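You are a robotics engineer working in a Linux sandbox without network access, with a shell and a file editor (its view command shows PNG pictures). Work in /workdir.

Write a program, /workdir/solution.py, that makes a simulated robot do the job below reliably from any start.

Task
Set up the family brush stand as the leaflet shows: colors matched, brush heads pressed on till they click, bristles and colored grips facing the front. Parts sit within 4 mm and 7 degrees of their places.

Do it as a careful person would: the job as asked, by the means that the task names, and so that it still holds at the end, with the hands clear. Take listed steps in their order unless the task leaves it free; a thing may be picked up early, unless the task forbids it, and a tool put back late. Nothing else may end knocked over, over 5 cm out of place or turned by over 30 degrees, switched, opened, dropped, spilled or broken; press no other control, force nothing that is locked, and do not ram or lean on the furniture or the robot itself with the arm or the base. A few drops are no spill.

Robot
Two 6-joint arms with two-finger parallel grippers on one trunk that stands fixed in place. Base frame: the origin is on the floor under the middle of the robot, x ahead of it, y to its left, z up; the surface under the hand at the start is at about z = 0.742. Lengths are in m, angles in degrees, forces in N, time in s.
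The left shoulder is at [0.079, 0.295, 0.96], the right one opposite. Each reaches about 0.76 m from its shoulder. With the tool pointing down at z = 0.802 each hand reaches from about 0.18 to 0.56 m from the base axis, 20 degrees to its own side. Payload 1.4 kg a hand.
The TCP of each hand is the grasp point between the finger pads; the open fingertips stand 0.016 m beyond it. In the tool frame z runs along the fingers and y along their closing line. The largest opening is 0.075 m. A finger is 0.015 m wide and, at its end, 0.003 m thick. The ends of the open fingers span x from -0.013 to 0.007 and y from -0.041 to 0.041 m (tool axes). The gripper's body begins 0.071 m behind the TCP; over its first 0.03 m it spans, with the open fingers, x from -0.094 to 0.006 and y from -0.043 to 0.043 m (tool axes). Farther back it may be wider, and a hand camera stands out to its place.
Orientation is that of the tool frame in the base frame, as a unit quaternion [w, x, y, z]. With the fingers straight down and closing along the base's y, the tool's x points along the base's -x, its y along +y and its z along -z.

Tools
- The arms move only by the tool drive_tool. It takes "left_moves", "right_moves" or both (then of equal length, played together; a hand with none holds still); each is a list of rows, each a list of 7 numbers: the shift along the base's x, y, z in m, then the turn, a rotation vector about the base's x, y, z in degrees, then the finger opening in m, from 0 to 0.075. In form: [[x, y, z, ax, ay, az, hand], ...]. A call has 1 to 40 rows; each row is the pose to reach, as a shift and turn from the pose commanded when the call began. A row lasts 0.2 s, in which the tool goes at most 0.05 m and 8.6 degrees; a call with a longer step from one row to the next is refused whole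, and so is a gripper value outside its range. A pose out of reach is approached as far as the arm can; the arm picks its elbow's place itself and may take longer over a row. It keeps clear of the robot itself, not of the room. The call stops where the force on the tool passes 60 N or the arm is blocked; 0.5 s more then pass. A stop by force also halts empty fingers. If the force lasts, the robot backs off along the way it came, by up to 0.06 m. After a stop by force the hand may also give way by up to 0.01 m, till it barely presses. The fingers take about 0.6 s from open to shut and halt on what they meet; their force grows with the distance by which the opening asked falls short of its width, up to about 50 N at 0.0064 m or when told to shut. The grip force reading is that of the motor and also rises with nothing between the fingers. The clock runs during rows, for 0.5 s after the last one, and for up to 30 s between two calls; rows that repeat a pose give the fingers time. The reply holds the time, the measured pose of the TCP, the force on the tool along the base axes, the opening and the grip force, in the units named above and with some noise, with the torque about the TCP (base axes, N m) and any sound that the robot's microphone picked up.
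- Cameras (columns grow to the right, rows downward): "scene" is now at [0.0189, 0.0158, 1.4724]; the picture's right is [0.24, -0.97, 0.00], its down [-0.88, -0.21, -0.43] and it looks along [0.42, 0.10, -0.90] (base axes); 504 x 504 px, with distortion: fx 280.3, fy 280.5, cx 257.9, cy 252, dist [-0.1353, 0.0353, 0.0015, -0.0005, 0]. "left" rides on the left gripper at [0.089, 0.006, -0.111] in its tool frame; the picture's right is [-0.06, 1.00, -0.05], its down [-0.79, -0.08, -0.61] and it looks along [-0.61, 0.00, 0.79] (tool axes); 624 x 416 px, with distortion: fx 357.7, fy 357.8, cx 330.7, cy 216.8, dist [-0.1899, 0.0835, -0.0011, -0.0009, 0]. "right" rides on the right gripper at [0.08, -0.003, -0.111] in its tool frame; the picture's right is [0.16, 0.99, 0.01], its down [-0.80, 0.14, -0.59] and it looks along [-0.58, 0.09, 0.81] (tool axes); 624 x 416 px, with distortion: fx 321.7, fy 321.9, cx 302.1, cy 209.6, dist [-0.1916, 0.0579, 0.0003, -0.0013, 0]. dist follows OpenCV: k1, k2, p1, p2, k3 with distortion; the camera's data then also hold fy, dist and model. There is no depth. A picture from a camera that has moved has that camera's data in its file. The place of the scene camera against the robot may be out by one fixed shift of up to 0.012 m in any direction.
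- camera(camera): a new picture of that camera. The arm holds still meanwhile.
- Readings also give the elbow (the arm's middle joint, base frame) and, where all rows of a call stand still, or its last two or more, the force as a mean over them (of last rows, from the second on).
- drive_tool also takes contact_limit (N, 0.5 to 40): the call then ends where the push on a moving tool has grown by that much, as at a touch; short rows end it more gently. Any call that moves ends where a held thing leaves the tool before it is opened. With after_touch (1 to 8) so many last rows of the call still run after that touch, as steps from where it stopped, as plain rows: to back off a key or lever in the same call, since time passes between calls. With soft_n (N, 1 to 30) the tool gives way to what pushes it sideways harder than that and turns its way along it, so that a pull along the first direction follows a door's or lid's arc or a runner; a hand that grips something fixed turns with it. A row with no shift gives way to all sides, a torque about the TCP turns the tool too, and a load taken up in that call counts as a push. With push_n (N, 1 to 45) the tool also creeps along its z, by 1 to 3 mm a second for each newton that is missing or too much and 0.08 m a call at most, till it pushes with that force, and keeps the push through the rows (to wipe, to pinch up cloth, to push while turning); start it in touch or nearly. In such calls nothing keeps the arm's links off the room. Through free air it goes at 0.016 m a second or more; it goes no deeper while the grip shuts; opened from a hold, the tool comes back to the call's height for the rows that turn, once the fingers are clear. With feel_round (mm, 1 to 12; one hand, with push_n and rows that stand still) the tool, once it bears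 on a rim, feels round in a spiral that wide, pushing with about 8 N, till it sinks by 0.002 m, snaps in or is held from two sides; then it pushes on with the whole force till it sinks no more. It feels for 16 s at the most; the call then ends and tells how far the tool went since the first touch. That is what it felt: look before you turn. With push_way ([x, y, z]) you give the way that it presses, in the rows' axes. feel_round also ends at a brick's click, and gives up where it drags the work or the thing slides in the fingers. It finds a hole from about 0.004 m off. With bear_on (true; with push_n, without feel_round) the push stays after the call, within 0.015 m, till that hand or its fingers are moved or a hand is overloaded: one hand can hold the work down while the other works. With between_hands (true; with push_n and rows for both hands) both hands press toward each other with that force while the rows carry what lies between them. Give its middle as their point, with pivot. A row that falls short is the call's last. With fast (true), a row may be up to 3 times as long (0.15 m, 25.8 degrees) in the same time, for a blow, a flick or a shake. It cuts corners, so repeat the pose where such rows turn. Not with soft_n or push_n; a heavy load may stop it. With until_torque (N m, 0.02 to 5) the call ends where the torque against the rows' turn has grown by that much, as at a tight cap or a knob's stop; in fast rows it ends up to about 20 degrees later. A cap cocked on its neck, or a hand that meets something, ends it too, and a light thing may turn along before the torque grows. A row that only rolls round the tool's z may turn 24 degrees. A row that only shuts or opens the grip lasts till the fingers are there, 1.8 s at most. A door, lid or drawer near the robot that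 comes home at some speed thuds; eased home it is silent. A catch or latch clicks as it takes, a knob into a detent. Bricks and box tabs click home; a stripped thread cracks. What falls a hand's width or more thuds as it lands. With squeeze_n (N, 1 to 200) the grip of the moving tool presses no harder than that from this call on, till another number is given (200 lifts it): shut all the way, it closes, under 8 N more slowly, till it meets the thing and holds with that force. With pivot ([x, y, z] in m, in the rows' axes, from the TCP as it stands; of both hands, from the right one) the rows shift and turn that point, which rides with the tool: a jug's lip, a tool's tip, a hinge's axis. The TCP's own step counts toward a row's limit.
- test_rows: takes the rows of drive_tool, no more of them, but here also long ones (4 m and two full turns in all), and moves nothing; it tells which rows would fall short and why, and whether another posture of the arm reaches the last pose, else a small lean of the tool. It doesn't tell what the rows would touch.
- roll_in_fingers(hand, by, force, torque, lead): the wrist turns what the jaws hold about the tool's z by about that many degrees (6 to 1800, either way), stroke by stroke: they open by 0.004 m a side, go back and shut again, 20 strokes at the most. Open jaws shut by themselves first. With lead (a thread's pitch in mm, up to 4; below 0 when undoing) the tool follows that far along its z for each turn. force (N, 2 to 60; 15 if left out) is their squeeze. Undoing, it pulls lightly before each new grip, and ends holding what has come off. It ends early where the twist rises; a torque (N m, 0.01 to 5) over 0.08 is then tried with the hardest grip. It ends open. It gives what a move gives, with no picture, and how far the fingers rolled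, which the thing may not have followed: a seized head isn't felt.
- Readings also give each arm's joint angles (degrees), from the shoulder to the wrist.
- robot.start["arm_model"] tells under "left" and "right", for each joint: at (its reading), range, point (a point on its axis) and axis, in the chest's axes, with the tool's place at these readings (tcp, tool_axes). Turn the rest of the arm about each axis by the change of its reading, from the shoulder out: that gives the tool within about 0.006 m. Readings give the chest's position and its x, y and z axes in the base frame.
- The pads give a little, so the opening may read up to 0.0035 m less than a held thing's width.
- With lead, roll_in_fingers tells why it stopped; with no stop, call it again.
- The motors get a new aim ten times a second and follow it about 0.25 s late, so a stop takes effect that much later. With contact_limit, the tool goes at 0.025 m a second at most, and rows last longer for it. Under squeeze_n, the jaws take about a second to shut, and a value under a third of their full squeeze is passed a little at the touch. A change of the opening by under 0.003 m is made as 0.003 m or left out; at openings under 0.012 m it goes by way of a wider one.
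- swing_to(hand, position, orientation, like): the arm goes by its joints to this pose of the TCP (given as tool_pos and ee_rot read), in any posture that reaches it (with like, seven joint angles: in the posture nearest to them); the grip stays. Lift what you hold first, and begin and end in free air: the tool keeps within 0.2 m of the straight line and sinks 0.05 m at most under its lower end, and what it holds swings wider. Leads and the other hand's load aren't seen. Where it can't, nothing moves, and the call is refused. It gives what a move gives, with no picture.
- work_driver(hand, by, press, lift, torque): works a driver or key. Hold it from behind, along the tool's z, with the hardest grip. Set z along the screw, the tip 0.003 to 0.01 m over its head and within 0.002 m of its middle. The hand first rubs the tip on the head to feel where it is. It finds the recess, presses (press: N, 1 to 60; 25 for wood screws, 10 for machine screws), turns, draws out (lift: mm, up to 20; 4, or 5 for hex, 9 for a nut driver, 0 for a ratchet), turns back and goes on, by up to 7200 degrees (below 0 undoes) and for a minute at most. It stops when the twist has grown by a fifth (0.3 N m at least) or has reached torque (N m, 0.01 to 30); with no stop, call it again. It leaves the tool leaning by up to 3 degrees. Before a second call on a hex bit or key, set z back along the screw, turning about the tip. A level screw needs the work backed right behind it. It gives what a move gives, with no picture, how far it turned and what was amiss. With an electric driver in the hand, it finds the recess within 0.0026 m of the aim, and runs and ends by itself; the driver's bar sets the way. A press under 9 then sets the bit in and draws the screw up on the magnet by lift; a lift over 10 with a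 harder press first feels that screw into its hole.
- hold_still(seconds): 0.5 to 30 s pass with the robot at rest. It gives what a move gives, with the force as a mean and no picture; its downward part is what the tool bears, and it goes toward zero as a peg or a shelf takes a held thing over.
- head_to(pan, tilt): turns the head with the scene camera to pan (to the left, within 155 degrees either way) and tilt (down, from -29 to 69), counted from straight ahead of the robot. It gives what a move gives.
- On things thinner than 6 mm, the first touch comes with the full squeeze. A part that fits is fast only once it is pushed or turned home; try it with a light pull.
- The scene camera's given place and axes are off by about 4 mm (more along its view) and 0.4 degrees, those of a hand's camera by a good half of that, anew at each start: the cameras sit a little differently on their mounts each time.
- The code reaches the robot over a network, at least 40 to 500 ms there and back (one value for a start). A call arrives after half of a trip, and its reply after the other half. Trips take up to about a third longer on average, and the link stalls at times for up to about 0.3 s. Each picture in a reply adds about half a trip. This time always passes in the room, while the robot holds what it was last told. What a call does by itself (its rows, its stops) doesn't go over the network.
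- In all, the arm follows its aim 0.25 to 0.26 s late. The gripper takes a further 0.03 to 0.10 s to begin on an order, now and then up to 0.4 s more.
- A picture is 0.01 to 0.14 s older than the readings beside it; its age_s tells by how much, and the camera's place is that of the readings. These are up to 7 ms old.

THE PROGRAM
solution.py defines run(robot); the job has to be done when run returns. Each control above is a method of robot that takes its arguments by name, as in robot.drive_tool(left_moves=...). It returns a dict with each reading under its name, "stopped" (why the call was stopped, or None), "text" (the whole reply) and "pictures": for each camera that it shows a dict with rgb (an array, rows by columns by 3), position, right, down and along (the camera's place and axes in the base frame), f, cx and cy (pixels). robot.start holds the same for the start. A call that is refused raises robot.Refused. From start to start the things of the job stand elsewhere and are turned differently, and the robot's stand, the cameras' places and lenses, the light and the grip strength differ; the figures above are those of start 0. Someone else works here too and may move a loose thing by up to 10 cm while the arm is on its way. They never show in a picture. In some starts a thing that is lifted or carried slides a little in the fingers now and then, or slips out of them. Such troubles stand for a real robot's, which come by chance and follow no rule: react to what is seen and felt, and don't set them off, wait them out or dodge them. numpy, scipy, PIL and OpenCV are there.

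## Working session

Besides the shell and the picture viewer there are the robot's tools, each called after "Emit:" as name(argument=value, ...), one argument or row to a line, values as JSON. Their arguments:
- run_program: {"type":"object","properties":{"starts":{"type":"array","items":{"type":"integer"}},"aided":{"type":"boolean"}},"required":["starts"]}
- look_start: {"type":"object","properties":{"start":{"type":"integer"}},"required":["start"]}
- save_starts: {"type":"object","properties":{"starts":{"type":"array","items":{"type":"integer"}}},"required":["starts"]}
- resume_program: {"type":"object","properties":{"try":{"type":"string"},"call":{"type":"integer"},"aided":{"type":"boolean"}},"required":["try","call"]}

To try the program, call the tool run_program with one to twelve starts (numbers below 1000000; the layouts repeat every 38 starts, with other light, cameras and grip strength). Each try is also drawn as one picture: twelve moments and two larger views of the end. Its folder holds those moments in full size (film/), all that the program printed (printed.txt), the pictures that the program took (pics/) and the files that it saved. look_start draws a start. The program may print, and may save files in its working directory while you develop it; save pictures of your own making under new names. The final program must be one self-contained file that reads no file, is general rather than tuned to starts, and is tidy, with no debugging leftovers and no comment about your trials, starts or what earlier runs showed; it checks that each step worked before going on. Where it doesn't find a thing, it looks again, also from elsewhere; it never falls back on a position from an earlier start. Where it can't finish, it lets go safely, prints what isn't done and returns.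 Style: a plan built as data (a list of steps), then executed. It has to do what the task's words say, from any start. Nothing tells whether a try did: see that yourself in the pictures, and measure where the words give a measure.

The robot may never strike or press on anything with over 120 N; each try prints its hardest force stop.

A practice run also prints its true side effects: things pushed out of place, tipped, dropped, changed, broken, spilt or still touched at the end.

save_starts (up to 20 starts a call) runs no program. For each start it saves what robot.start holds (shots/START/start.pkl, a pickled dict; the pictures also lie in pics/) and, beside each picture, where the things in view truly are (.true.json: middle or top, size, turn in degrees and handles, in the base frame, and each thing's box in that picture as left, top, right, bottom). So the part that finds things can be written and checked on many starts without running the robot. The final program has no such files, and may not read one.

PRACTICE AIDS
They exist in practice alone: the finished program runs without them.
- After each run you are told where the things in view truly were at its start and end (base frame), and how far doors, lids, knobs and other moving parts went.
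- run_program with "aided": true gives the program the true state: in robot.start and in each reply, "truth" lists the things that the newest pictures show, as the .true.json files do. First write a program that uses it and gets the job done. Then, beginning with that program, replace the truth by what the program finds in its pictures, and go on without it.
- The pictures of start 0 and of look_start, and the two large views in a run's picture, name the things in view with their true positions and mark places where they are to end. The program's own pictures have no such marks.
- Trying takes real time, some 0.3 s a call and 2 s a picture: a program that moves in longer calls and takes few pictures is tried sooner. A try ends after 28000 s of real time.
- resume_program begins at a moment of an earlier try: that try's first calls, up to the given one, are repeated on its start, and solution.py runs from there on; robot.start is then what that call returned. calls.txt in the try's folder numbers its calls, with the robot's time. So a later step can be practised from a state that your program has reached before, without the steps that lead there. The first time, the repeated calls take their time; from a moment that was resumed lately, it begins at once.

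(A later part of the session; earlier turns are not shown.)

```bash
cd /workdir && cat src/p1_geometry.py; cat tmp/z9.py; cat tmp/replay.py; cat tmp/ed.py; cat mk.sh mkx.sh
```

```text
"""Sets up the family brush stand as the leaflet shows.

Lengths are in mm and angles in degrees; poses are 4 x 4 matrices in the robot's base frame.
A Kalman filter fits the outlines of the parts to the pictures. It keeps track of the parts
and calibrates the arms and cameras on the way. The job itself is the list PLAN at the end.
"""
from collections import Counter
from contextlib import suppress
from itertools import combinations

import cv2
import numpy as np

RAD = np.pi / 180
UP = np.array([0.0, 0.0, 1.0])
RANDOM = np.random.default_rng(0)


class Trouble(Exception):
    """A step did not go as intended."""


class HemmedIn(Trouble):
    """No hand can take a part to its place as things stand."""


class Stuck(Trouble):
    """A part could only be moved by force, so that it is no use to try again."""


# ---------------------------------------------------------------- poses

def norm(v):
    return np.linalg.norm(v, axis=-1)


def unit(v):
    return v / np.maximum(norm(v), 1e-12)[..., None]


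def wrap(angle, period=360):
    return (angle + period / 2) % period - period / 2


def heading(v):
    return np.arctan2(v[..., 1], v[..., 0]) / RAD


def skew(v):
    return np.array([[0, -v[2], v[1]], [v[2], 0, -v[0]], [-v[1], v[0], 0]])


def rotation(vector):
    return cv2.Rodrigues(np.asarray(vector, float) * RAD)[0]


def rotation_vector(matrix):
    return cv2.Rodrigues(np.ascontiguousarray(matrix[:3, :3]))[0].ravel() / RAD


def pose(place=(0, 0, 0), axes=np.eye(3)):
    result = np.eye(4)
    result[:3, :3], result[:3, 3] = axes, place
    return result


def shift(x=0.0, y=0.0, z=0.0):
    x, y, z = np.broadcast_arrays(x, y, z)
    result = np.tile(np.eye(4), x.shape + (1, 1))
    result[..., 0, 3], result[..., 1, 3], result[..., 2, 3] = x, y, z
    return result


def turn(axis, angle):
    """The turn about axis 0, 1 or 2, for one angle or an array of them."""
    angle = np.asarray(angle, float) * RAD
    i, j = (axis + 1) % 3, (axis + 2) % 3
    result = np.tile(np.eye(4), angle.shape + (1, 1))
    result[..., i, i] = result[..., j, j] = np.cos(angle)
    result[..., j, i], result[..., i, j] = np.sin(angle), -np.sin(angle)
    return result


def inverse(frame):
    return np.linalg.inv(frame)


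def carry(frame, points):
    return np.asarray(points) @ np.swapaxes(frame[..., :3, :3], -1, -2) + (
        frame[:3, 3] if frame.ndim == 2 else frame[..., None, :3, 3])


def nudge(frame, twist):
    """Shifts a frame by twist[:3] and turns it about its own origin by twist[3:]."""
    return pose(frame[:3, 3] + twist[:3], rotation(twist[3:]) @ frame[:3, :3])


def difference(goal, frame):
    """The twist that nudges frame to goal."""
    return np.r_[goal[:3, 3] - frame[:3, 3], rotation_vector(goal[:3, :3] @ frame[:3, :3].T)]


def lever(arm):
    """Maps the twist of a point to that of another point of the same body."""
    result = np.eye(6)
    result[:3, 3:] = -skew(arm) * RAD
    return result


def both(axes):
    return np.kron(np.eye(2), axes[:3, :3])


def tilt(frame):
    return np.arccos(np.clip(frame[2, 2], -1, 1)) / RAD


def upright(frame):
    return tilt(frame) < 30


def yaw(frame):
    return np.arctan2(frame[1, 0] - frame[0, 1], frame[0, 0] + frame[1, 1]) / RAD


def from_quaternion(q):
    w, v = q[0] / norm(q), np.array(q[1:]) / norm(q)
    return np.eye(3) + 2 * w * skew(v) + 2 * skew(v) @ skew(v)


def to_quaternion(frame):
    v = rotation_vector(frame)
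    return [float(x) for x in (np.cos(norm(v) * RAD / 2), *np.sin(norm(v) * RAD / 2) * unit(v))]


def grid(*axes):
    return [a.ravel() for a in np.meshgrid(*[np.asarray(a, float) for a in axes], indexing='ij')]


# ---------------------------------------------------------------- kinematics

SIDES = {'left': 1, 'right': -1}
LOWEST = np.array([-148, -88, 28, -88, 2, -118.0])
HIGHEST = np.array([173, 118, 175, 88, 178, 118.0])
FINGERS_DOWN = turn(1, 180)
WRIST_TO_TCP = shift(44, 0, 166.3)
JOINT_AXES = (2, 1, 1, 1, 0, 2)
LINK_MASSES = np.array([0, 1.4, 1.0, 0.45, 0.4, 0.75])


def shoulder(side):
    return np.array([60, 300.0 * SIDES[side], 960])


def links(side, q):
    """The frames of the six joints and of the tool, for one set of joint angles or many."""
    s, q = SIDES[side], np.moveaxis(np.asarray(q, float), -1, 0)
    frames = [pose(shoulder(side)) @ turn(2, -s * q[0])]
    for step in (shift(20) @ turn(1, q[1]), shift(z=264) @ turn(1, q[2] - 90),
                 shift(245, 0, 60) @ turn(1, q[3] - 90), shift(z=-74) @ turn(0, s * (q[4] - 90)),
                 turn(2, s * q[5]), FINGERS_DOWN @ WRIST_TO_TCP):
        frames.append(frames[-1] @ step)
    return frames


def joint_twists(side, frames, point):
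    """How a point moves and turns for each degree of each joint (6 x 6)."""
    s = SIDES[side]
    axes = np.array([f[:3, k] * sign for f, k, sign in zip(frames, JOINT_AXES, (-s, 1, 1, 1, s, s))])
    origins = np.array([f[:3, 3] for f in frames[:6]])
    return np.c_[np.cross(axes, point - origins) * RAD, axes].T


def gravity_torques(side, frames):
    s, torques = SIDES[side], []
    middles = [(a[..., :3, 3] + b[..., :3, 3]) / 2 for a, b in zip(frames, frames[1:])]
    for k, (frame, axis, sign) in enumerate(zip(frames, JOINT_AXES, (-s, 1, 1, 1, s, s))):
        moment = sum(mass * (middle - frame[..., :3, 3]) for mass, middle in zip(LINK_MASSES[k:], middles[k:]))
        torques.append(-9.81e-3 * sign * np.cross(frame[..., :3, axis], moment)[..., 2])
    return np.stack(torques, -1)


def joint_angles(side, tool):
    """Inverse kinematics, for one pose or many. Out of reach, the elbow comes out as straight."""
    s, wrist = SIDES[side], tool @ inverse(WRIST_TO_TCP)
    way = wrist[..., :3, 3] - shoulder(side)
    azimuth = heading(way)
    m = turn(2, -azimuth) @ wrist @ FINGERS_DOWN
    pitch = np.arctan2(m[..., 0, 2], m[..., 2, 2])
    out = norm(way[..., :2]) + 74 * np.sin(pitch) - 20
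    up = way[..., 2] + 74 * np.cos(pitch)
    upper, fore = 264, np.hypot(245, 60)
    bend = np.arccos(np.clip((out ** 2 + up ** 2 - upper ** 2 - fore ** 2) / (2 * upper * fore), -1, 1))
    q1 = (np.arctan2(out, up) - np.arctan2(fore * np.sin(bend), upper + fore * np.cos(bend))) / RAD
    q2 = (bend + np.arctan2(60, 245)) / RAD
    return np.stack([-s * azimuth, q1, q2, pitch / RAD + 180 - q1 - q2,
                     90 + s * np.arcsin(np.clip(-m[..., 1, 2], -1, 1)) / RAD,
                     s * np.arctan2(m[..., 1, 0], m[..., 1, 1]) / RAD], -1)


def joint_margin(q):
    return np.minimum(q - LOWEST, HIGHEST - q).min(-1)


def divide(side, start, end, distance, angle):
    """Even steps of the joints from start to end, in none of which the tool moves or turns farther than that."""
    tools = links(side, np.linspace(start, end, 9))[-1]
    twists = np.array([difference(after, before) for before, after in zip(tools, tools[1:])])
    count = int(8 * max(norm(twists[:, :3]).max() / distance, norm(twists[:, 3:]).max() / angle)) + 1
    return list(np.linspace(start, end, count + 1)[1:])


def aim(azimuth, pitch):
    """The tool's axes with its fingers closing level, leaning forward by pitch."""
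    return turn(2, azimuth) @ turn(1, -np.asarray(pitch)) @ FINGERS_DOWN

from replay import *
w,p=restore('/workdir/runs/067_start3835/s033.pkl'); t=w.named('floss')[0]; goal=w.named('stand')[0].pose()@shift(SLOT,0,DECK)
start,end=Stop(w,t,t.pose()),Stop(w,t,goal,HOLDS['floss'].depth+HOVER); np.set_printoptions(precision=1)
for s in (start,end):
    for k,g in s.grasps.items():
        if k[0].side=='left': print(g.costs.min(2)[:,:14])
t0=time.time(); g,e,s=plan_carry(w,t,goal); print(g.arm.side,np.arccos(-g.tool[2,2])/RAD,s if s is None else s[:3,3],time.time()-t0)
exec(open('/workdir/tmp/lib.py').read())
class Fake:
    def __init__(s,L): s.start=L[0][2]
def replay(f,init=True):
    L=pickle.load(open(f,'rb')); w=World(Fake(L)); T={}
    for _,_,o in L:
        for t in o.get('truth',[]):
            if 'size' in t: T.setdefault((t['name'],)+(tuple(np.round(np.array(t['centre'][:2])*100)) if t['name']=='brush head' else ()),t)
    w.truth=list(T.values())
    if init: from_truth(w,w.truth)
    for n,(name,kw,o) in enumerate(L):
        if name=='drive_tool':
            a=w.arms['left' if 'left_moves' in kw else 'right']; q=a.q; a.listen(o)
            if norm(a.q-q)>2: a.command=a.q+DRAG*np.sign(a.q-q)
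        if name=='camera':
            c=kw['camera']; cam=w.overview if c=='scene' else w.arms[c].camera
            yield n,w,w.develop(cam,o['pictures'][c])
START=pickle.load(open('/workdir/shots/0/start.pkl','rb'))
def restore(f):
    d,data,side,truth=pickle.load(open(f,'rb')); w=World(Fake([(0,0,START)])); w.truth=truth
    load_into(w,d)
    return w,w.develop(w.arms[side].camera if side in w.arms else w.overview,data)
if __name__=='__main__':
    for f in sys.argv[1:]:
        for n,w,p in replay(f'/workdir/runs/{f}/calls.pkl'):
            ms=w.study(p); overlay(w,p,ms,f'/workdir/runs/{f}/r{n:03d}')
            if len(sys.argv)==2: print(n,p.camera.name,f'F{p.fm.quality:.2f},{p.fm.surprise:.0f}' if hasattr(p,'fm') else '',brief(ms))
        for t in w.things: print(t.name,difference(t.pose(),true_pose(t.true)),end='; ')
        print([w.state.x[a.camera.slots] for a in w.arms.values()])
import glob
def F(k): return glob.glob(f'/workdir/src/p{k}_*.py')[0] if not str(k).endswith('.py') else '/workdir/'+k
def sub(k,a,b):
    f=F(k); s=open(f).read(); assert s.count(a)==1,(f,a,s.count(a)); open(f,'w').write(s.replace(a,b))
def between(k,a,b,new):
    f=F(k); s=open(f).read(); assert s.count(a)==1,(f,a,s.count(a)); i=s.index(a); j=s.index(b,i+1) if b else len(s); open(f,'w').write(s[:i]+new+s[j:])
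#!/bin/bash
cd /workdir; cat src/p*.py tmp/dev.py "$@" > solution.py; python3 -m py_compile solution.py
#!/bin/sh
# mkx.sh run/sNNN experiment.py
cd /workdir; ./mk.sh; echo "SNAP='$1'" >> solution.py; cat $2 >> solution.py; python3 -m py_compile solution.py && echo ok
```

```bash
cd /workdir && cat src/p7_world.py; nproc; uptime
```

```text
# ---------------------------------------------------------------- the world

RANKS = ('stand', 'tray', 'leaflet', 'cup', 'handle', 'floss', 'ring', 'head', 'saucer')
SCENERY = ('tray', 'leaflet')
DRIFT = [0.04, 0.04, 0, 0, 0, 0.02]
CREEP = [0.06, 0.06, 0.06, 0.08, 0.08, 0.08]
STIRRED = np.array([3, 3, 0.1, 0.1, 0.1, 4])
SLID = np.array([3, 0.15, 3, 0.3, 4, 0.3])
SLIPS = [(8, 0.2, 0), (0, 0.7, 0), (2, 0.7, 11), (2, 0.7, -11), (8, 2, 0)]
ROCKED = np.array([0.5, 0.5, 0.1, 0.3, 0.3, 4])
MOVED_BY = 130
# How well a thing has to match to count as found, and to be followed from picture to picture.
FIND_MERIT = dict(zip(RANKS, (1.45, 1.15, 1.6, 1.7, 1.5, 1.75, 1.95, 1.65, 1.45)))
FOLLOW_MERIT, FAINT_MERIT, HELD_MERIT = 1.15, 0.95, 0.85
# A held thing looks alike in all pictures, so the errors in its distance do not average out.
HELD_VAGUENESS = np.array([1, 1, 8, 1, 1, 1])
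LETTERS = np.s_[6:35, 28:34]    # where the large word stands on the floss box's face


class World:
    """The robot and what it knows of the things on the table."""

    def __init__(self, robot):
        self.robot, self.state = robot, Filter()
        self.arms = {side: Arm(robot, self.state, side) for side in SIDES}
        self.arms['left'].other, self.arms['right'].other = self.arms['right'], self.arms['left']
        self.overview = Camera(self.state, 'scene', robot.start['pictures']['scene'])
        self.table_slot = self.state.add([8], 742)
        self.things, self.fingers = [], Thing(self.state, 'fingers')
        self.fingers.put(np.eye(4), np.zeros(6))

    def add(self, kind, colour=None):
        self.things.append(Thing(self.state, kind, colour))
        return self.things[-1]

    def named(self, *names):
        return [thing for name in names for thing in self.things if name in (thing.name, thing.kind)]

    def located(self):
        return sorted((t for t in self.things if t.located()), key=lambda t: (t.in_hand(), RANKS.index(t.kind)))

    def table(self):
        return self.state.x[self.table_slot[0]]

    def unknown_height(self, points):
        """How high the things whose places are not known may stand at these points."""
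        heights = 0
        for thing in self.things:
            if not thing.located() and thing.kind not in SCENERY:
                near = thing.base is None or norm(points[..., :2] - thing.place()[:2]) < thing.radius + MOVED_BY
                foot = thing.place()[2] - self.table() if thing.seated() else TRAY_FLOOR
                heights = np.maximum(heights, near * (foot + thing.height))
        return heights

    def furnish(self, tray, kind):
        """Gives a tray its collars or pegs, on the side where the things of that kind stand."""
        if np.median([carry(inverse(tray.pose()), thing.place())[1] for thing in self.named(kind)]) < 0:
            tray.base = tray.base @ turn(2, 180)
        tray.set_shape(fittings(kind) + shape('tray', None))

    def rest(self, thing):
        """Tells the filter that the thing stands square on what is under it, if it seems to.

        A head may stand a little higher, on the foot of a peg.
        """
        frame, spread = thing.pose(), 2 if thing.kind == 'head' else 0
        height = self.table() + spread + (self.support(frame[:3, 3]) if thing.radius < 50 else 0)
        errors = difference(shift(*frame[:2, 3], height) @ turn(2, yaw(frame)), frame)[2:5]
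        if thing.radius > 50 or abs(errors[0]) < 2.5 + spread and tilt(frame) < 3:
            rows = thing.rows()[2:5] - self.state.pick(self.table_slot, np.eye(3)[:, :1])
            self.state.tell(rows, errors, [0.1 + spread, 0.1, 0.1] if thing.radius < 50 else [0.05, 0.02, 0.02])

    def shoot(self, camera):
        return self.develop(camera, self.robot.camera(camera=camera.name)['pictures'][camera.name])

    def develop(self, camera, data):
        """Prepares a picture. The first ones of the empty fingers tell how the camera sits on its hand."""
        picture, arm = camera.receive(data), camera.arm
        if arm and not arm.held and arm.gap > 18 and camera.finger_views < 4:
            fingers = self.fingers
            fingers.solids, fingers.holder = finger_edges(arm.gap), arm
            view, rows = camera.view(fingers)
            match = Match(picture, fingers.solids, view, self.state.covariance(rows), [], 1.6)
            if match.good:
                self.absorb(picture, fingers, match)
                camera.finger_views += 1
        if arm:
            camera.block_fingers(picture)
        return picture

    def screens(self, camera, thing, frame):
        """The solids that may hide the thing from the camera if it is at frame."""
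        back, result = inverse(camera.pose()), []
        sight = carry(back @ frame, [0, 0, thing.height / 2])
        for other in self.located():
            view = back @ other.pose()
            middle = carry(view, [0, 0, other.height / 2])
            aside = norm(middle - sight * np.clip(middle @ sight / (sight @ sight), 0, 1))
            if other is not thing and other.kind != 'leaflet' and aside < sum(
                    np.hypot(t.radius, t.height / 2) for t in (thing, other)):
                result += [(solid, view) for solid in other.bodies]
        if thing.kind == 'handle' and not thing.holder and upright(frame):
            result.append((HOLDER, back @ frame))
        return result

    def match(self, picture, thing):
        """Fits the thing near where it should be. A part of the same shape but another colour does not count."""
        view, rows = picture.camera.view(thing)
        solids = thing.solids if thing.doubt() < 12 else thing.bodies
        screens = self.screens(picture.camera, thing, thing.pose())
        least = HELD_MERIT if thing.in_hand() else FIND_MERIT[thing.kind] - 0.3
        faint = thing.kind == 'saucer' or thing.kind in ('head', 'handle') and thing.seated()
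        follow = min(least, FAINT_MERIT if faint else FOLLOW_MERIT)
        match = Match(picture, solids, view, self.state.covariance(rows), screens, (follow, least),
                      HELD_VAGUENESS if thing.in_hand() else 1)
        if match.good and thing.colour:
            match.good = self.colour_of(picture, thing, match.view) in (None, thing.colour)
        return match

    def match_widely(self, picture, thing, match, anchored):
        """Tries whether the thing, or the hand with the camera, has moved more than expected."""
        state, arm, before = self.state, picture.camera.arm, self.state.P.copy()
        scale = [1, 1, 0, 0, 0, 0.3] if thing.radius > 50 else [1, 1, 1, 1, 1, 4 if thing.kind == 'head' else 1]
        thing.loosen(ROCKED if thing.seated() else STIRRED * scale)
        if arm and not anchored:
            state.loosen(arm.slack, 3 * SLACK)
        return self.rematch(picture, thing, match, 0.25, before)

    def match_slid(self, picture, thing, match):
        """Tries whether the thing has slid or swung in the fingers."""
        size = np.clip(thing.height / 60, 0.2, 1)
        for drop, scale, swing in SLIPS[:1 if match.quality > 0.85 else None]:
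            before, base, plain = self.state.P.copy(), thing.base, match
            thing.let_slide(scale * SLID * [size, 1, size, 1, 1, 1], size * drop, swing)
            match = self.rematch(picture, thing, match, 0.33 if scale > 0.2 else 0.22, before)
            if match is plain:
                thing.base = base
        return match

    def rematch(self, picture, thing, match, gain, before):
        """Keeps the loosened filter only if it gives a match that is better by gain."""
        wider = self.match(picture, thing)
        needed = max(match.merit + (gain if match.surprise < 30 else -0.05), FOLLOW_MERIT)
        needed += wider.surprise * (1 - wider.quality) / 50
        sharp = wider.quality > 0.6 or not thing.in_hand() or thing.kind != 'head'
        if wider.good and sharp and wider.count > max(0.5 * match.count, 25) and wider.merit > needed:
            return wider
        self.state.P = before
        return match

    def absorb(self, picture, thing, match):
        """Tells the filter of a match.

        A tray's outline is vague, a head's says little about its turn, and that of a slim thing
        whose sides are covered by the fingers says nothing about its distance.
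        """
        state, start = self.state, match.start
        unseen = np.array([np.r_[0, 0, 0, 12 * start[:3, 2]] * (thing.kind == 'head'),
                           np.r_[0, 0, 40, 0, 0, 0] * (thing.in_hand() and thing.kind in ('ring', 'head'))])
        trust = np.linalg.inv(np.eye(6) + match.information @ unseen.T @ unseen)
        if thing.kind == 'tray' and picture.camera.arm:
            trust *= 0.15
        x, P = state.x.copy(), state.P
        for _ in range(2):
            view, rows = picture.camera.view(thing)
            curved = difference(view, start) - rows @ (state.x - x)
            state.x, state.P = x, P
            state.update(rows, trust @ match.information, trust @ (match.pull - match.information @ curved))

    def take_in(self, picture, thing, match):
        """Absorbs a match and reads the marks that tell which way the thing faces.

        A held thing keeps its frame, because the hand's way has been planned for that frame.
        """
        self.absorb(picture, thing, match)
        reader = {'handle': self.read_grip, 'head': self.read_tufts, 'floss': self.read_label}.get(thing.kind)
        if reader and not thing.in_hand():
            reader(picture, thing, match)

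    def study(self, picture):
        """Fits everything that the picture should show. Returns the match for each such thing."""
        matches, anchored = {}, False
        for thing in self.located():
            middle = carry(inverse(picture.camera.pose()), thing.middle())
            if thing.kind == 'leaflet' or middle[2] < 0.3 * norm(middle) or picture.camera.arm and norm(middle) > 520:
                continue
            thing.loosen(CREEP if thing.in_hand() else DRIFT)
            match = self.match(picture, thing)
            if match.count < 14:
                continue
            if thing.in_hand():
                match = self.match_slid(picture, thing, match)
            elif (match.quality < 0.7 or not match.good) and match.share > 0.3:
                match = self.match_widely(picture, thing, match, anchored)
            if match.good:
                self.take_in(picture, thing, match)
                anchored |= thing.kind != 'tray' and match.count > 100
            clear = match.good or match.quality < 0.5 or not thing.seated()
            shown = match.share > 0.5 and match.count > 30 or match.quality < 0.33 and match.count > 120
            if clear and shown and picture.camera.arm:
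                thing.seen, thing.missed = thing.seen + match.good, 0 if match.good else thing.missed + 1
            elif thing.seated() and match.good and match.quality > 0.65 and match.count > 60:
                thing.missed = 0
            matches[thing] = match
        return matches

    def coat(self, picture, handle, view, paint, heights):
        """How much of the paint the handle shows at each angle, and how much of the handle is in sight there."""
        points = on_round(ROUND[:, None], 14.1, np.array(heights))
        eye = inverse(view)[:3, 3]
        pixels = picture.project(carry(view, points))
        shown = picture.shows(pixels) & ((unit((eye - points)[..., :2]) * unit(points[..., :2])).sum(-1) > 0.35)
        for solid, frame in self.screens(picture.camera, handle, picture.camera.pose() @ view):
            back = inverse(frame)
            shown[shown] = ~solid.hides(carry(back @ view, points[shown]), back[:3, 3])
        return (sample(paint, pixels) * shown).mean(1), shown.mean(1)

    def colour_of(self, picture, thing, view):
        """The colour of the ring or handle that is seen there, if it is clear."""
        if thing.kind == 'ring':
            pixels = picture.project(carry(view, on_round(ROUND[::8], 7.3, thing.height)))
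            amounts = [sample(picture.paint(colour), pixels).sum() for colour in COLOURS]
        else:
            amounts = [max(self.coat(picture, thing, view, paint, heights)[0].sum()
                           for heights in ([BAND - 2], [BAND], [BAND + 2], GRIP_HEIGHTS))
                       for paint in map(picture.tinted, COLOURS)]
        first, second = np.sort(amounts)[:0:-1]
        return COLOURS[np.argmax(amounts)] if first > 3 + 2 * second else None

    def read_grip(self, picture, handle, match):
        """Turns the handle's frame to where its coloured grip is, or must be since it is nowhere else."""
        paint, shown = self.coat(picture, handle, match.view, picture.grip_like(handle.colour), GRIP_HEIGHTS)
        handle.votes += paint - 0.4 * shown - 0.3 * shown * handle.votes
        fits = (np.abs(wrap(ROUND[:, None] - ROUND)) < GRIP_ANGLE) @ handle.votes
        likely = ROUND[fits > fits.max() - 0.6]
        if handle.doubt() > 7 or fits[np.abs(wrap(ROUND)) < 10].max() < fits.max() - 3:
            likely = wrap(likely - ROUND[fits.argmax()])
            steps = fits.argmax() + round(likely.mean() / ROUND[1])
            handle.votes = np.roll(handle.votes, -steps)
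            handle.face(steps * ROUND[1], 5 + likely.std())
        elif paint.sum() > 8 and norm(match.view[:3, 3]) < 330:
            handle.readings += 1

    def read_bristles(self, picture, head):
        """Tries all the ways that a head may face, and keeps the one that fits best."""
        view, rows = picture.camera.view(head)
        covariance = self.state.covariance(rows) + both(view) @ np.diag(np.square([1, 1, 1, 0, 0, 15])) @ both(view).T
        screens = self.screens(picture.camera, head, head.pose())
        match = max((Match(picture, head.solids, view @ turn(2, angle), covariance, screens, FOLLOW_MERIT)
                     for angle in range(0, 360, 30)), key=lambda match: (match.good, match.merit))
        if match.good:
            head.face(yaw(inverse(view) @ match.view), 6)
            head.loosen([0.5, 0.5, 0.5, 0, 0, 0])
            head.readings, match = 0, self.match(picture, head)
        if match.good:
            self.take_in(picture, head, match)

    def read_tufts(self, picture, head, match):
        """Measures a head's turn by the stripes that its tufts make when they are seen from above."""
        view, angle = picture.camera.view(head)[0], 0
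        eye = inverse(view)[:3, 3] - BRUSH[:3, 3]
        if norm(eye) > 230 or eye[2] < 0.55 * norm(eye) or match.share < 0.6:
            return
        slopes = [cv2.Scharr(picture.smooth, -1, *order) for order in ((1, 0), (0, 1))]
        side = on_round(*grid(ROUND, [5.6], np.linspace(4.6, 8.6, 9)))
        for _ in range(2):
            frame = view @ turn(2, angle) @ BRUSH
            points = carry(frame, side[(unit(inverse(frame)[:3, 3] - side) * unit(side * [1, 1, 0])).sum(1) > 0.45])
            pixels, angles = picture.project(points), angle + np.arange(-25, 25, 0.25)
            gradients = np.stack([sample(slope, pixels) for slope in slopes], -1)
            ways = unit(picture.project(points + (view @ turn(2, angles))[:, None, :3, 1]) - pixels)
            misfits = (np.einsum('anj,ncj->anc', ways, gradients) ** 2).sum((1, 2))
            angle = angles[misfits.argmin()]
        if picture.shows(pixels).all() and misfits.min() < 0.045 * (gradients ** 2).sum() and abs(angle) < 25:
            if (head.readings or head.seated()) and abs(angle) < 5:
                self.state.tell(head.turn_row(), [angle], [1.2])
                head.readings += 1
            else:
                head.face(angle, 1.5)
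                head.readings = 1

    def read_label(self, picture, floss, match):
        """Turns the frame of a floss box that may have tumbled, so that the lettering is at its top."""
        facing = unit(inverse(match.view)[:3, 3])[0]
        if not floss.holder and abs(facing) > 0.4 and match.share > 0.95:
            face = np.c_[(*grid([9 * np.sign(facing)], np.arange(-20, 21), np.arange(2, 43)),)]
            turns = shift(z=floss.height / 2) @ turn(0, [0, 90, 180, 270]) @ shift(z=-floss.height / 2)
            faces = sample(picture.hsv[1].copy(), picture.project(carry(match.view @ turns, face))).reshape(4, 41, 41)
            strokes = [cv2.morphologyEx(image, cv2.MORPH_BLACKHAT, np.ones((9, 9)))[LETTERS].mean() for image in faces]
            if max(strokes) > strokes[0] + 0.03:
                floss.base = floss.base @ turns[np.argmax(strokes)]
                floss.loosen([2, 2, 2, 1, 1, 1])

    def suppose(self, picture, thing, bearer, offset):
        """Takes the thing to be at that offset from the bearer, if this fits the picture best."""
        frame, least = bearer.pose() @ offset, FIND_MERIT[thing.kind] - 0.45
        match = Match(picture, thing.solids, inverse(picture.camera.pose()) @ frame, 0.4 * np.eye(6),
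                      self.screens(picture.camera, thing, frame), least)
        if match.good and not (thing.known and self.match(picture, thing).merit > match.merit + 0.1):
            thing.put(offset, [0.4] * 6)
            thing.holder = bearer
            thing.pass_to(None)

    def support(self, places):
        """How high over the table the surface is at a place, or at each of many."""
        heights = np.zeros(np.shape(places)[:-1])
        for thing in self.located():
            if thing.kind in ('stand', 'tray'):
                over = thing.bodies[-1].distance(carry(inverse(thing.pose()), places) * [1, 1, 0] + 3 * UP) < 0
                heights = np.maximum(heights, over * (DECK if thing.kind == 'stand' else TRAY_FLOOR))
        return heights

    def guesses(self, picture, thing, centre, radius, fallen):
        """The poses of the upright or fallen thing near centre that fit the picture best, and how coarse they are."""
        eye, centre = picture.camera.pose(), np.r_[centre[:2], self.table()]
        pixel, size = norm(centre - eye[:3, 3]) / picture.focal[0], thing.radius + fallen * thing.height / 12
        blur = 1 if size < 6 * pixel else 2 if size < 20 * pixel else 4
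        step, tile = 1.3 * blur * pixel, 0.2 * pixel * picture.focal[0]
        if fallen:
            posture, size, period = lying(thing), max(thing.radius, thing.height / 2), 360
        else:
            posture, period = np.eye(4), 0 if thing.kind in ('handle', 'head') else SYMMETRY.get(thing.kind, 0)
        angles = np.linspace(-90, period - 90, int(period * RAD * size / step / 1.5) + 1, endpoint=False)
        if thing.kind == 'leaflet':
            angles = np.arange(-130, -49, 5)
        cells = np.arange(-tile / 2, tile / 2, step)
        moves = np.c_[(*grid(cells, cells, [0]),)]
        tiles, found = np.arange(-(radius // tile) - 1, radius // tile + 2) * tile, []
        for place in centre + np.c_[(*grid(tiles, tiles, [0]),)]:
            spot = carry(inverse(eye) @ pose(place) @ posture, thing.height / 2 * UP)
            if (norm(place - centre) > radius + tile / 2 or spot[2] < 60 or picture.camera.arm and norm(spot) > 500
                    or (np.abs(picture.project(spot) - picture.size / 2) > picture.size / 2 + 20).any()):
                continue
            levels = self.support(place + moves) * (thing.radius < 50)
            for angle in angles:
                frame = pose(place) @ turn(2, angle) @ posture
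                view, shifts = inverse(eye) @ frame, moves + np.outer(levels, UP)
                outline = Outline(picture, thing.bodies, view, cropped=False)
                scores = outline.scores(view, np.c_[shifts @ eye[:3, :3], 0 * shifts], blur, 60)
                for _ in range(2):
                    best = shifts[scores.argmax()]
                    found.append((scores.max(), pose(best) @ frame))
                    scores[norm(shifts - best) < 15] = -1
        found = [frame for _, frame in sorted(found, key=lambda item: -item[0])[:150] if self.has_room(thing, frame)]
        rise, lean = (10, 7) if fallen else (0.5, 0.2) if thing.base is None or thing.radius > 50 else (2, 3)
        return found[:6], [step, step, rise, lean, lean, 0.5 * period / len(angles)]

    def has_room(self, thing, frame):
        for other in self.located():
            spot = carry(inverse(other.pose()), frame[:3, 3])
            if other.kind == 'leaflet' and spot[1] > -12 and abs(spot[0]) < 330:
                return False
            alike = other.kind == thing.kind or not {thing.kind, other.kind} & {'stand', *SCENERY}
            overlaps = abs(spot[2]) < 20 and norm(spot) < 8 + 0.55 * (thing.radius + other.radius)
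            if other is not thing and alike and overlaps:
                return False
        return True

    def is_decoy(self, eye, thing, match):
        """Whether the match may stem from the stand's sockets or the leaflet's drawings, which resemble the parts."""
        beyond = carry(eye, 3 * carry(match.view, match.outline.rows[:, :3]))
        for other in self.named('stand', 'leaflet'):
            if other.known and thing.kind in HOLDS and match.quality < 0.8:
                back = inverse(other.pose())
                hidden = [solid.hides(carry(back, beyond), carry(back, eye[:3, 3])) for solid in other.bodies]
                if np.any(hidden, 0).mean() > 0.5:
                    return True
        return False

    def candidates(self, picture, thing, centre, radius, fallen):
        """Matches the thing at each of the best guesses."""
        frames, sigmas = self.guesses(picture, thing, centre, radius, fallen)
        eye = picture.camera.pose()
        for frame in frames:
            screens, view = self.screens(picture.camera, thing, frame), inverse(eye) @ frame
            axis = np.r_[0, 0, 0, view[:3, 2]] * (30 if thing.kind == 'head' else 0)
            covariance = both(eye).T @ np.diag(np.square(sigmas)) @ both(eye) + np.outer(axis, axis)
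            for angle in range(0, 360, 90 if thing.kind == 'head' else 360):
                yield Match(picture, thing.bodies, view @ turn(2, angle), covariance, screens, FIND_MERIT[thing.kind])

    def find(self, picture, thing, centre, radius):
        """Looks for a thing whose place is not known. A part that has got lost may also have fallen over."""
        eye, matches = picture.camera.pose(), list(self.candidates(picture, thing, centre, radius, False))
        if thing.base is not None and thing.height > 0.6 * thing.radius and thing.kind not in SCENERY:
            matches += self.candidates(picture, thing, centre, radius, True)
        for match in sorted(matches, key=lambda match: -match.merit - 0.15 * upright(eye @ match.view)):
            if (match.good and match.share > 0.55 and self.has_room(thing, eye @ match.view)
                    and not self.is_decoy(eye, thing, match)
                    and (not thing.colour or self.colour_of(picture, thing, match.view) == thing.colour)):
                thing.put(eye @ match.view, [25, 25, 12, 10, 10, 10])
                thing.seen = int(bool(picture.camera.arm))
                self.rest(thing)
                self.take_in(picture, thing, match)
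                return match
        return None
2
 14:47:43 up 17:55,  0 users,  load average: 0.16, 0.07, 0.09
```

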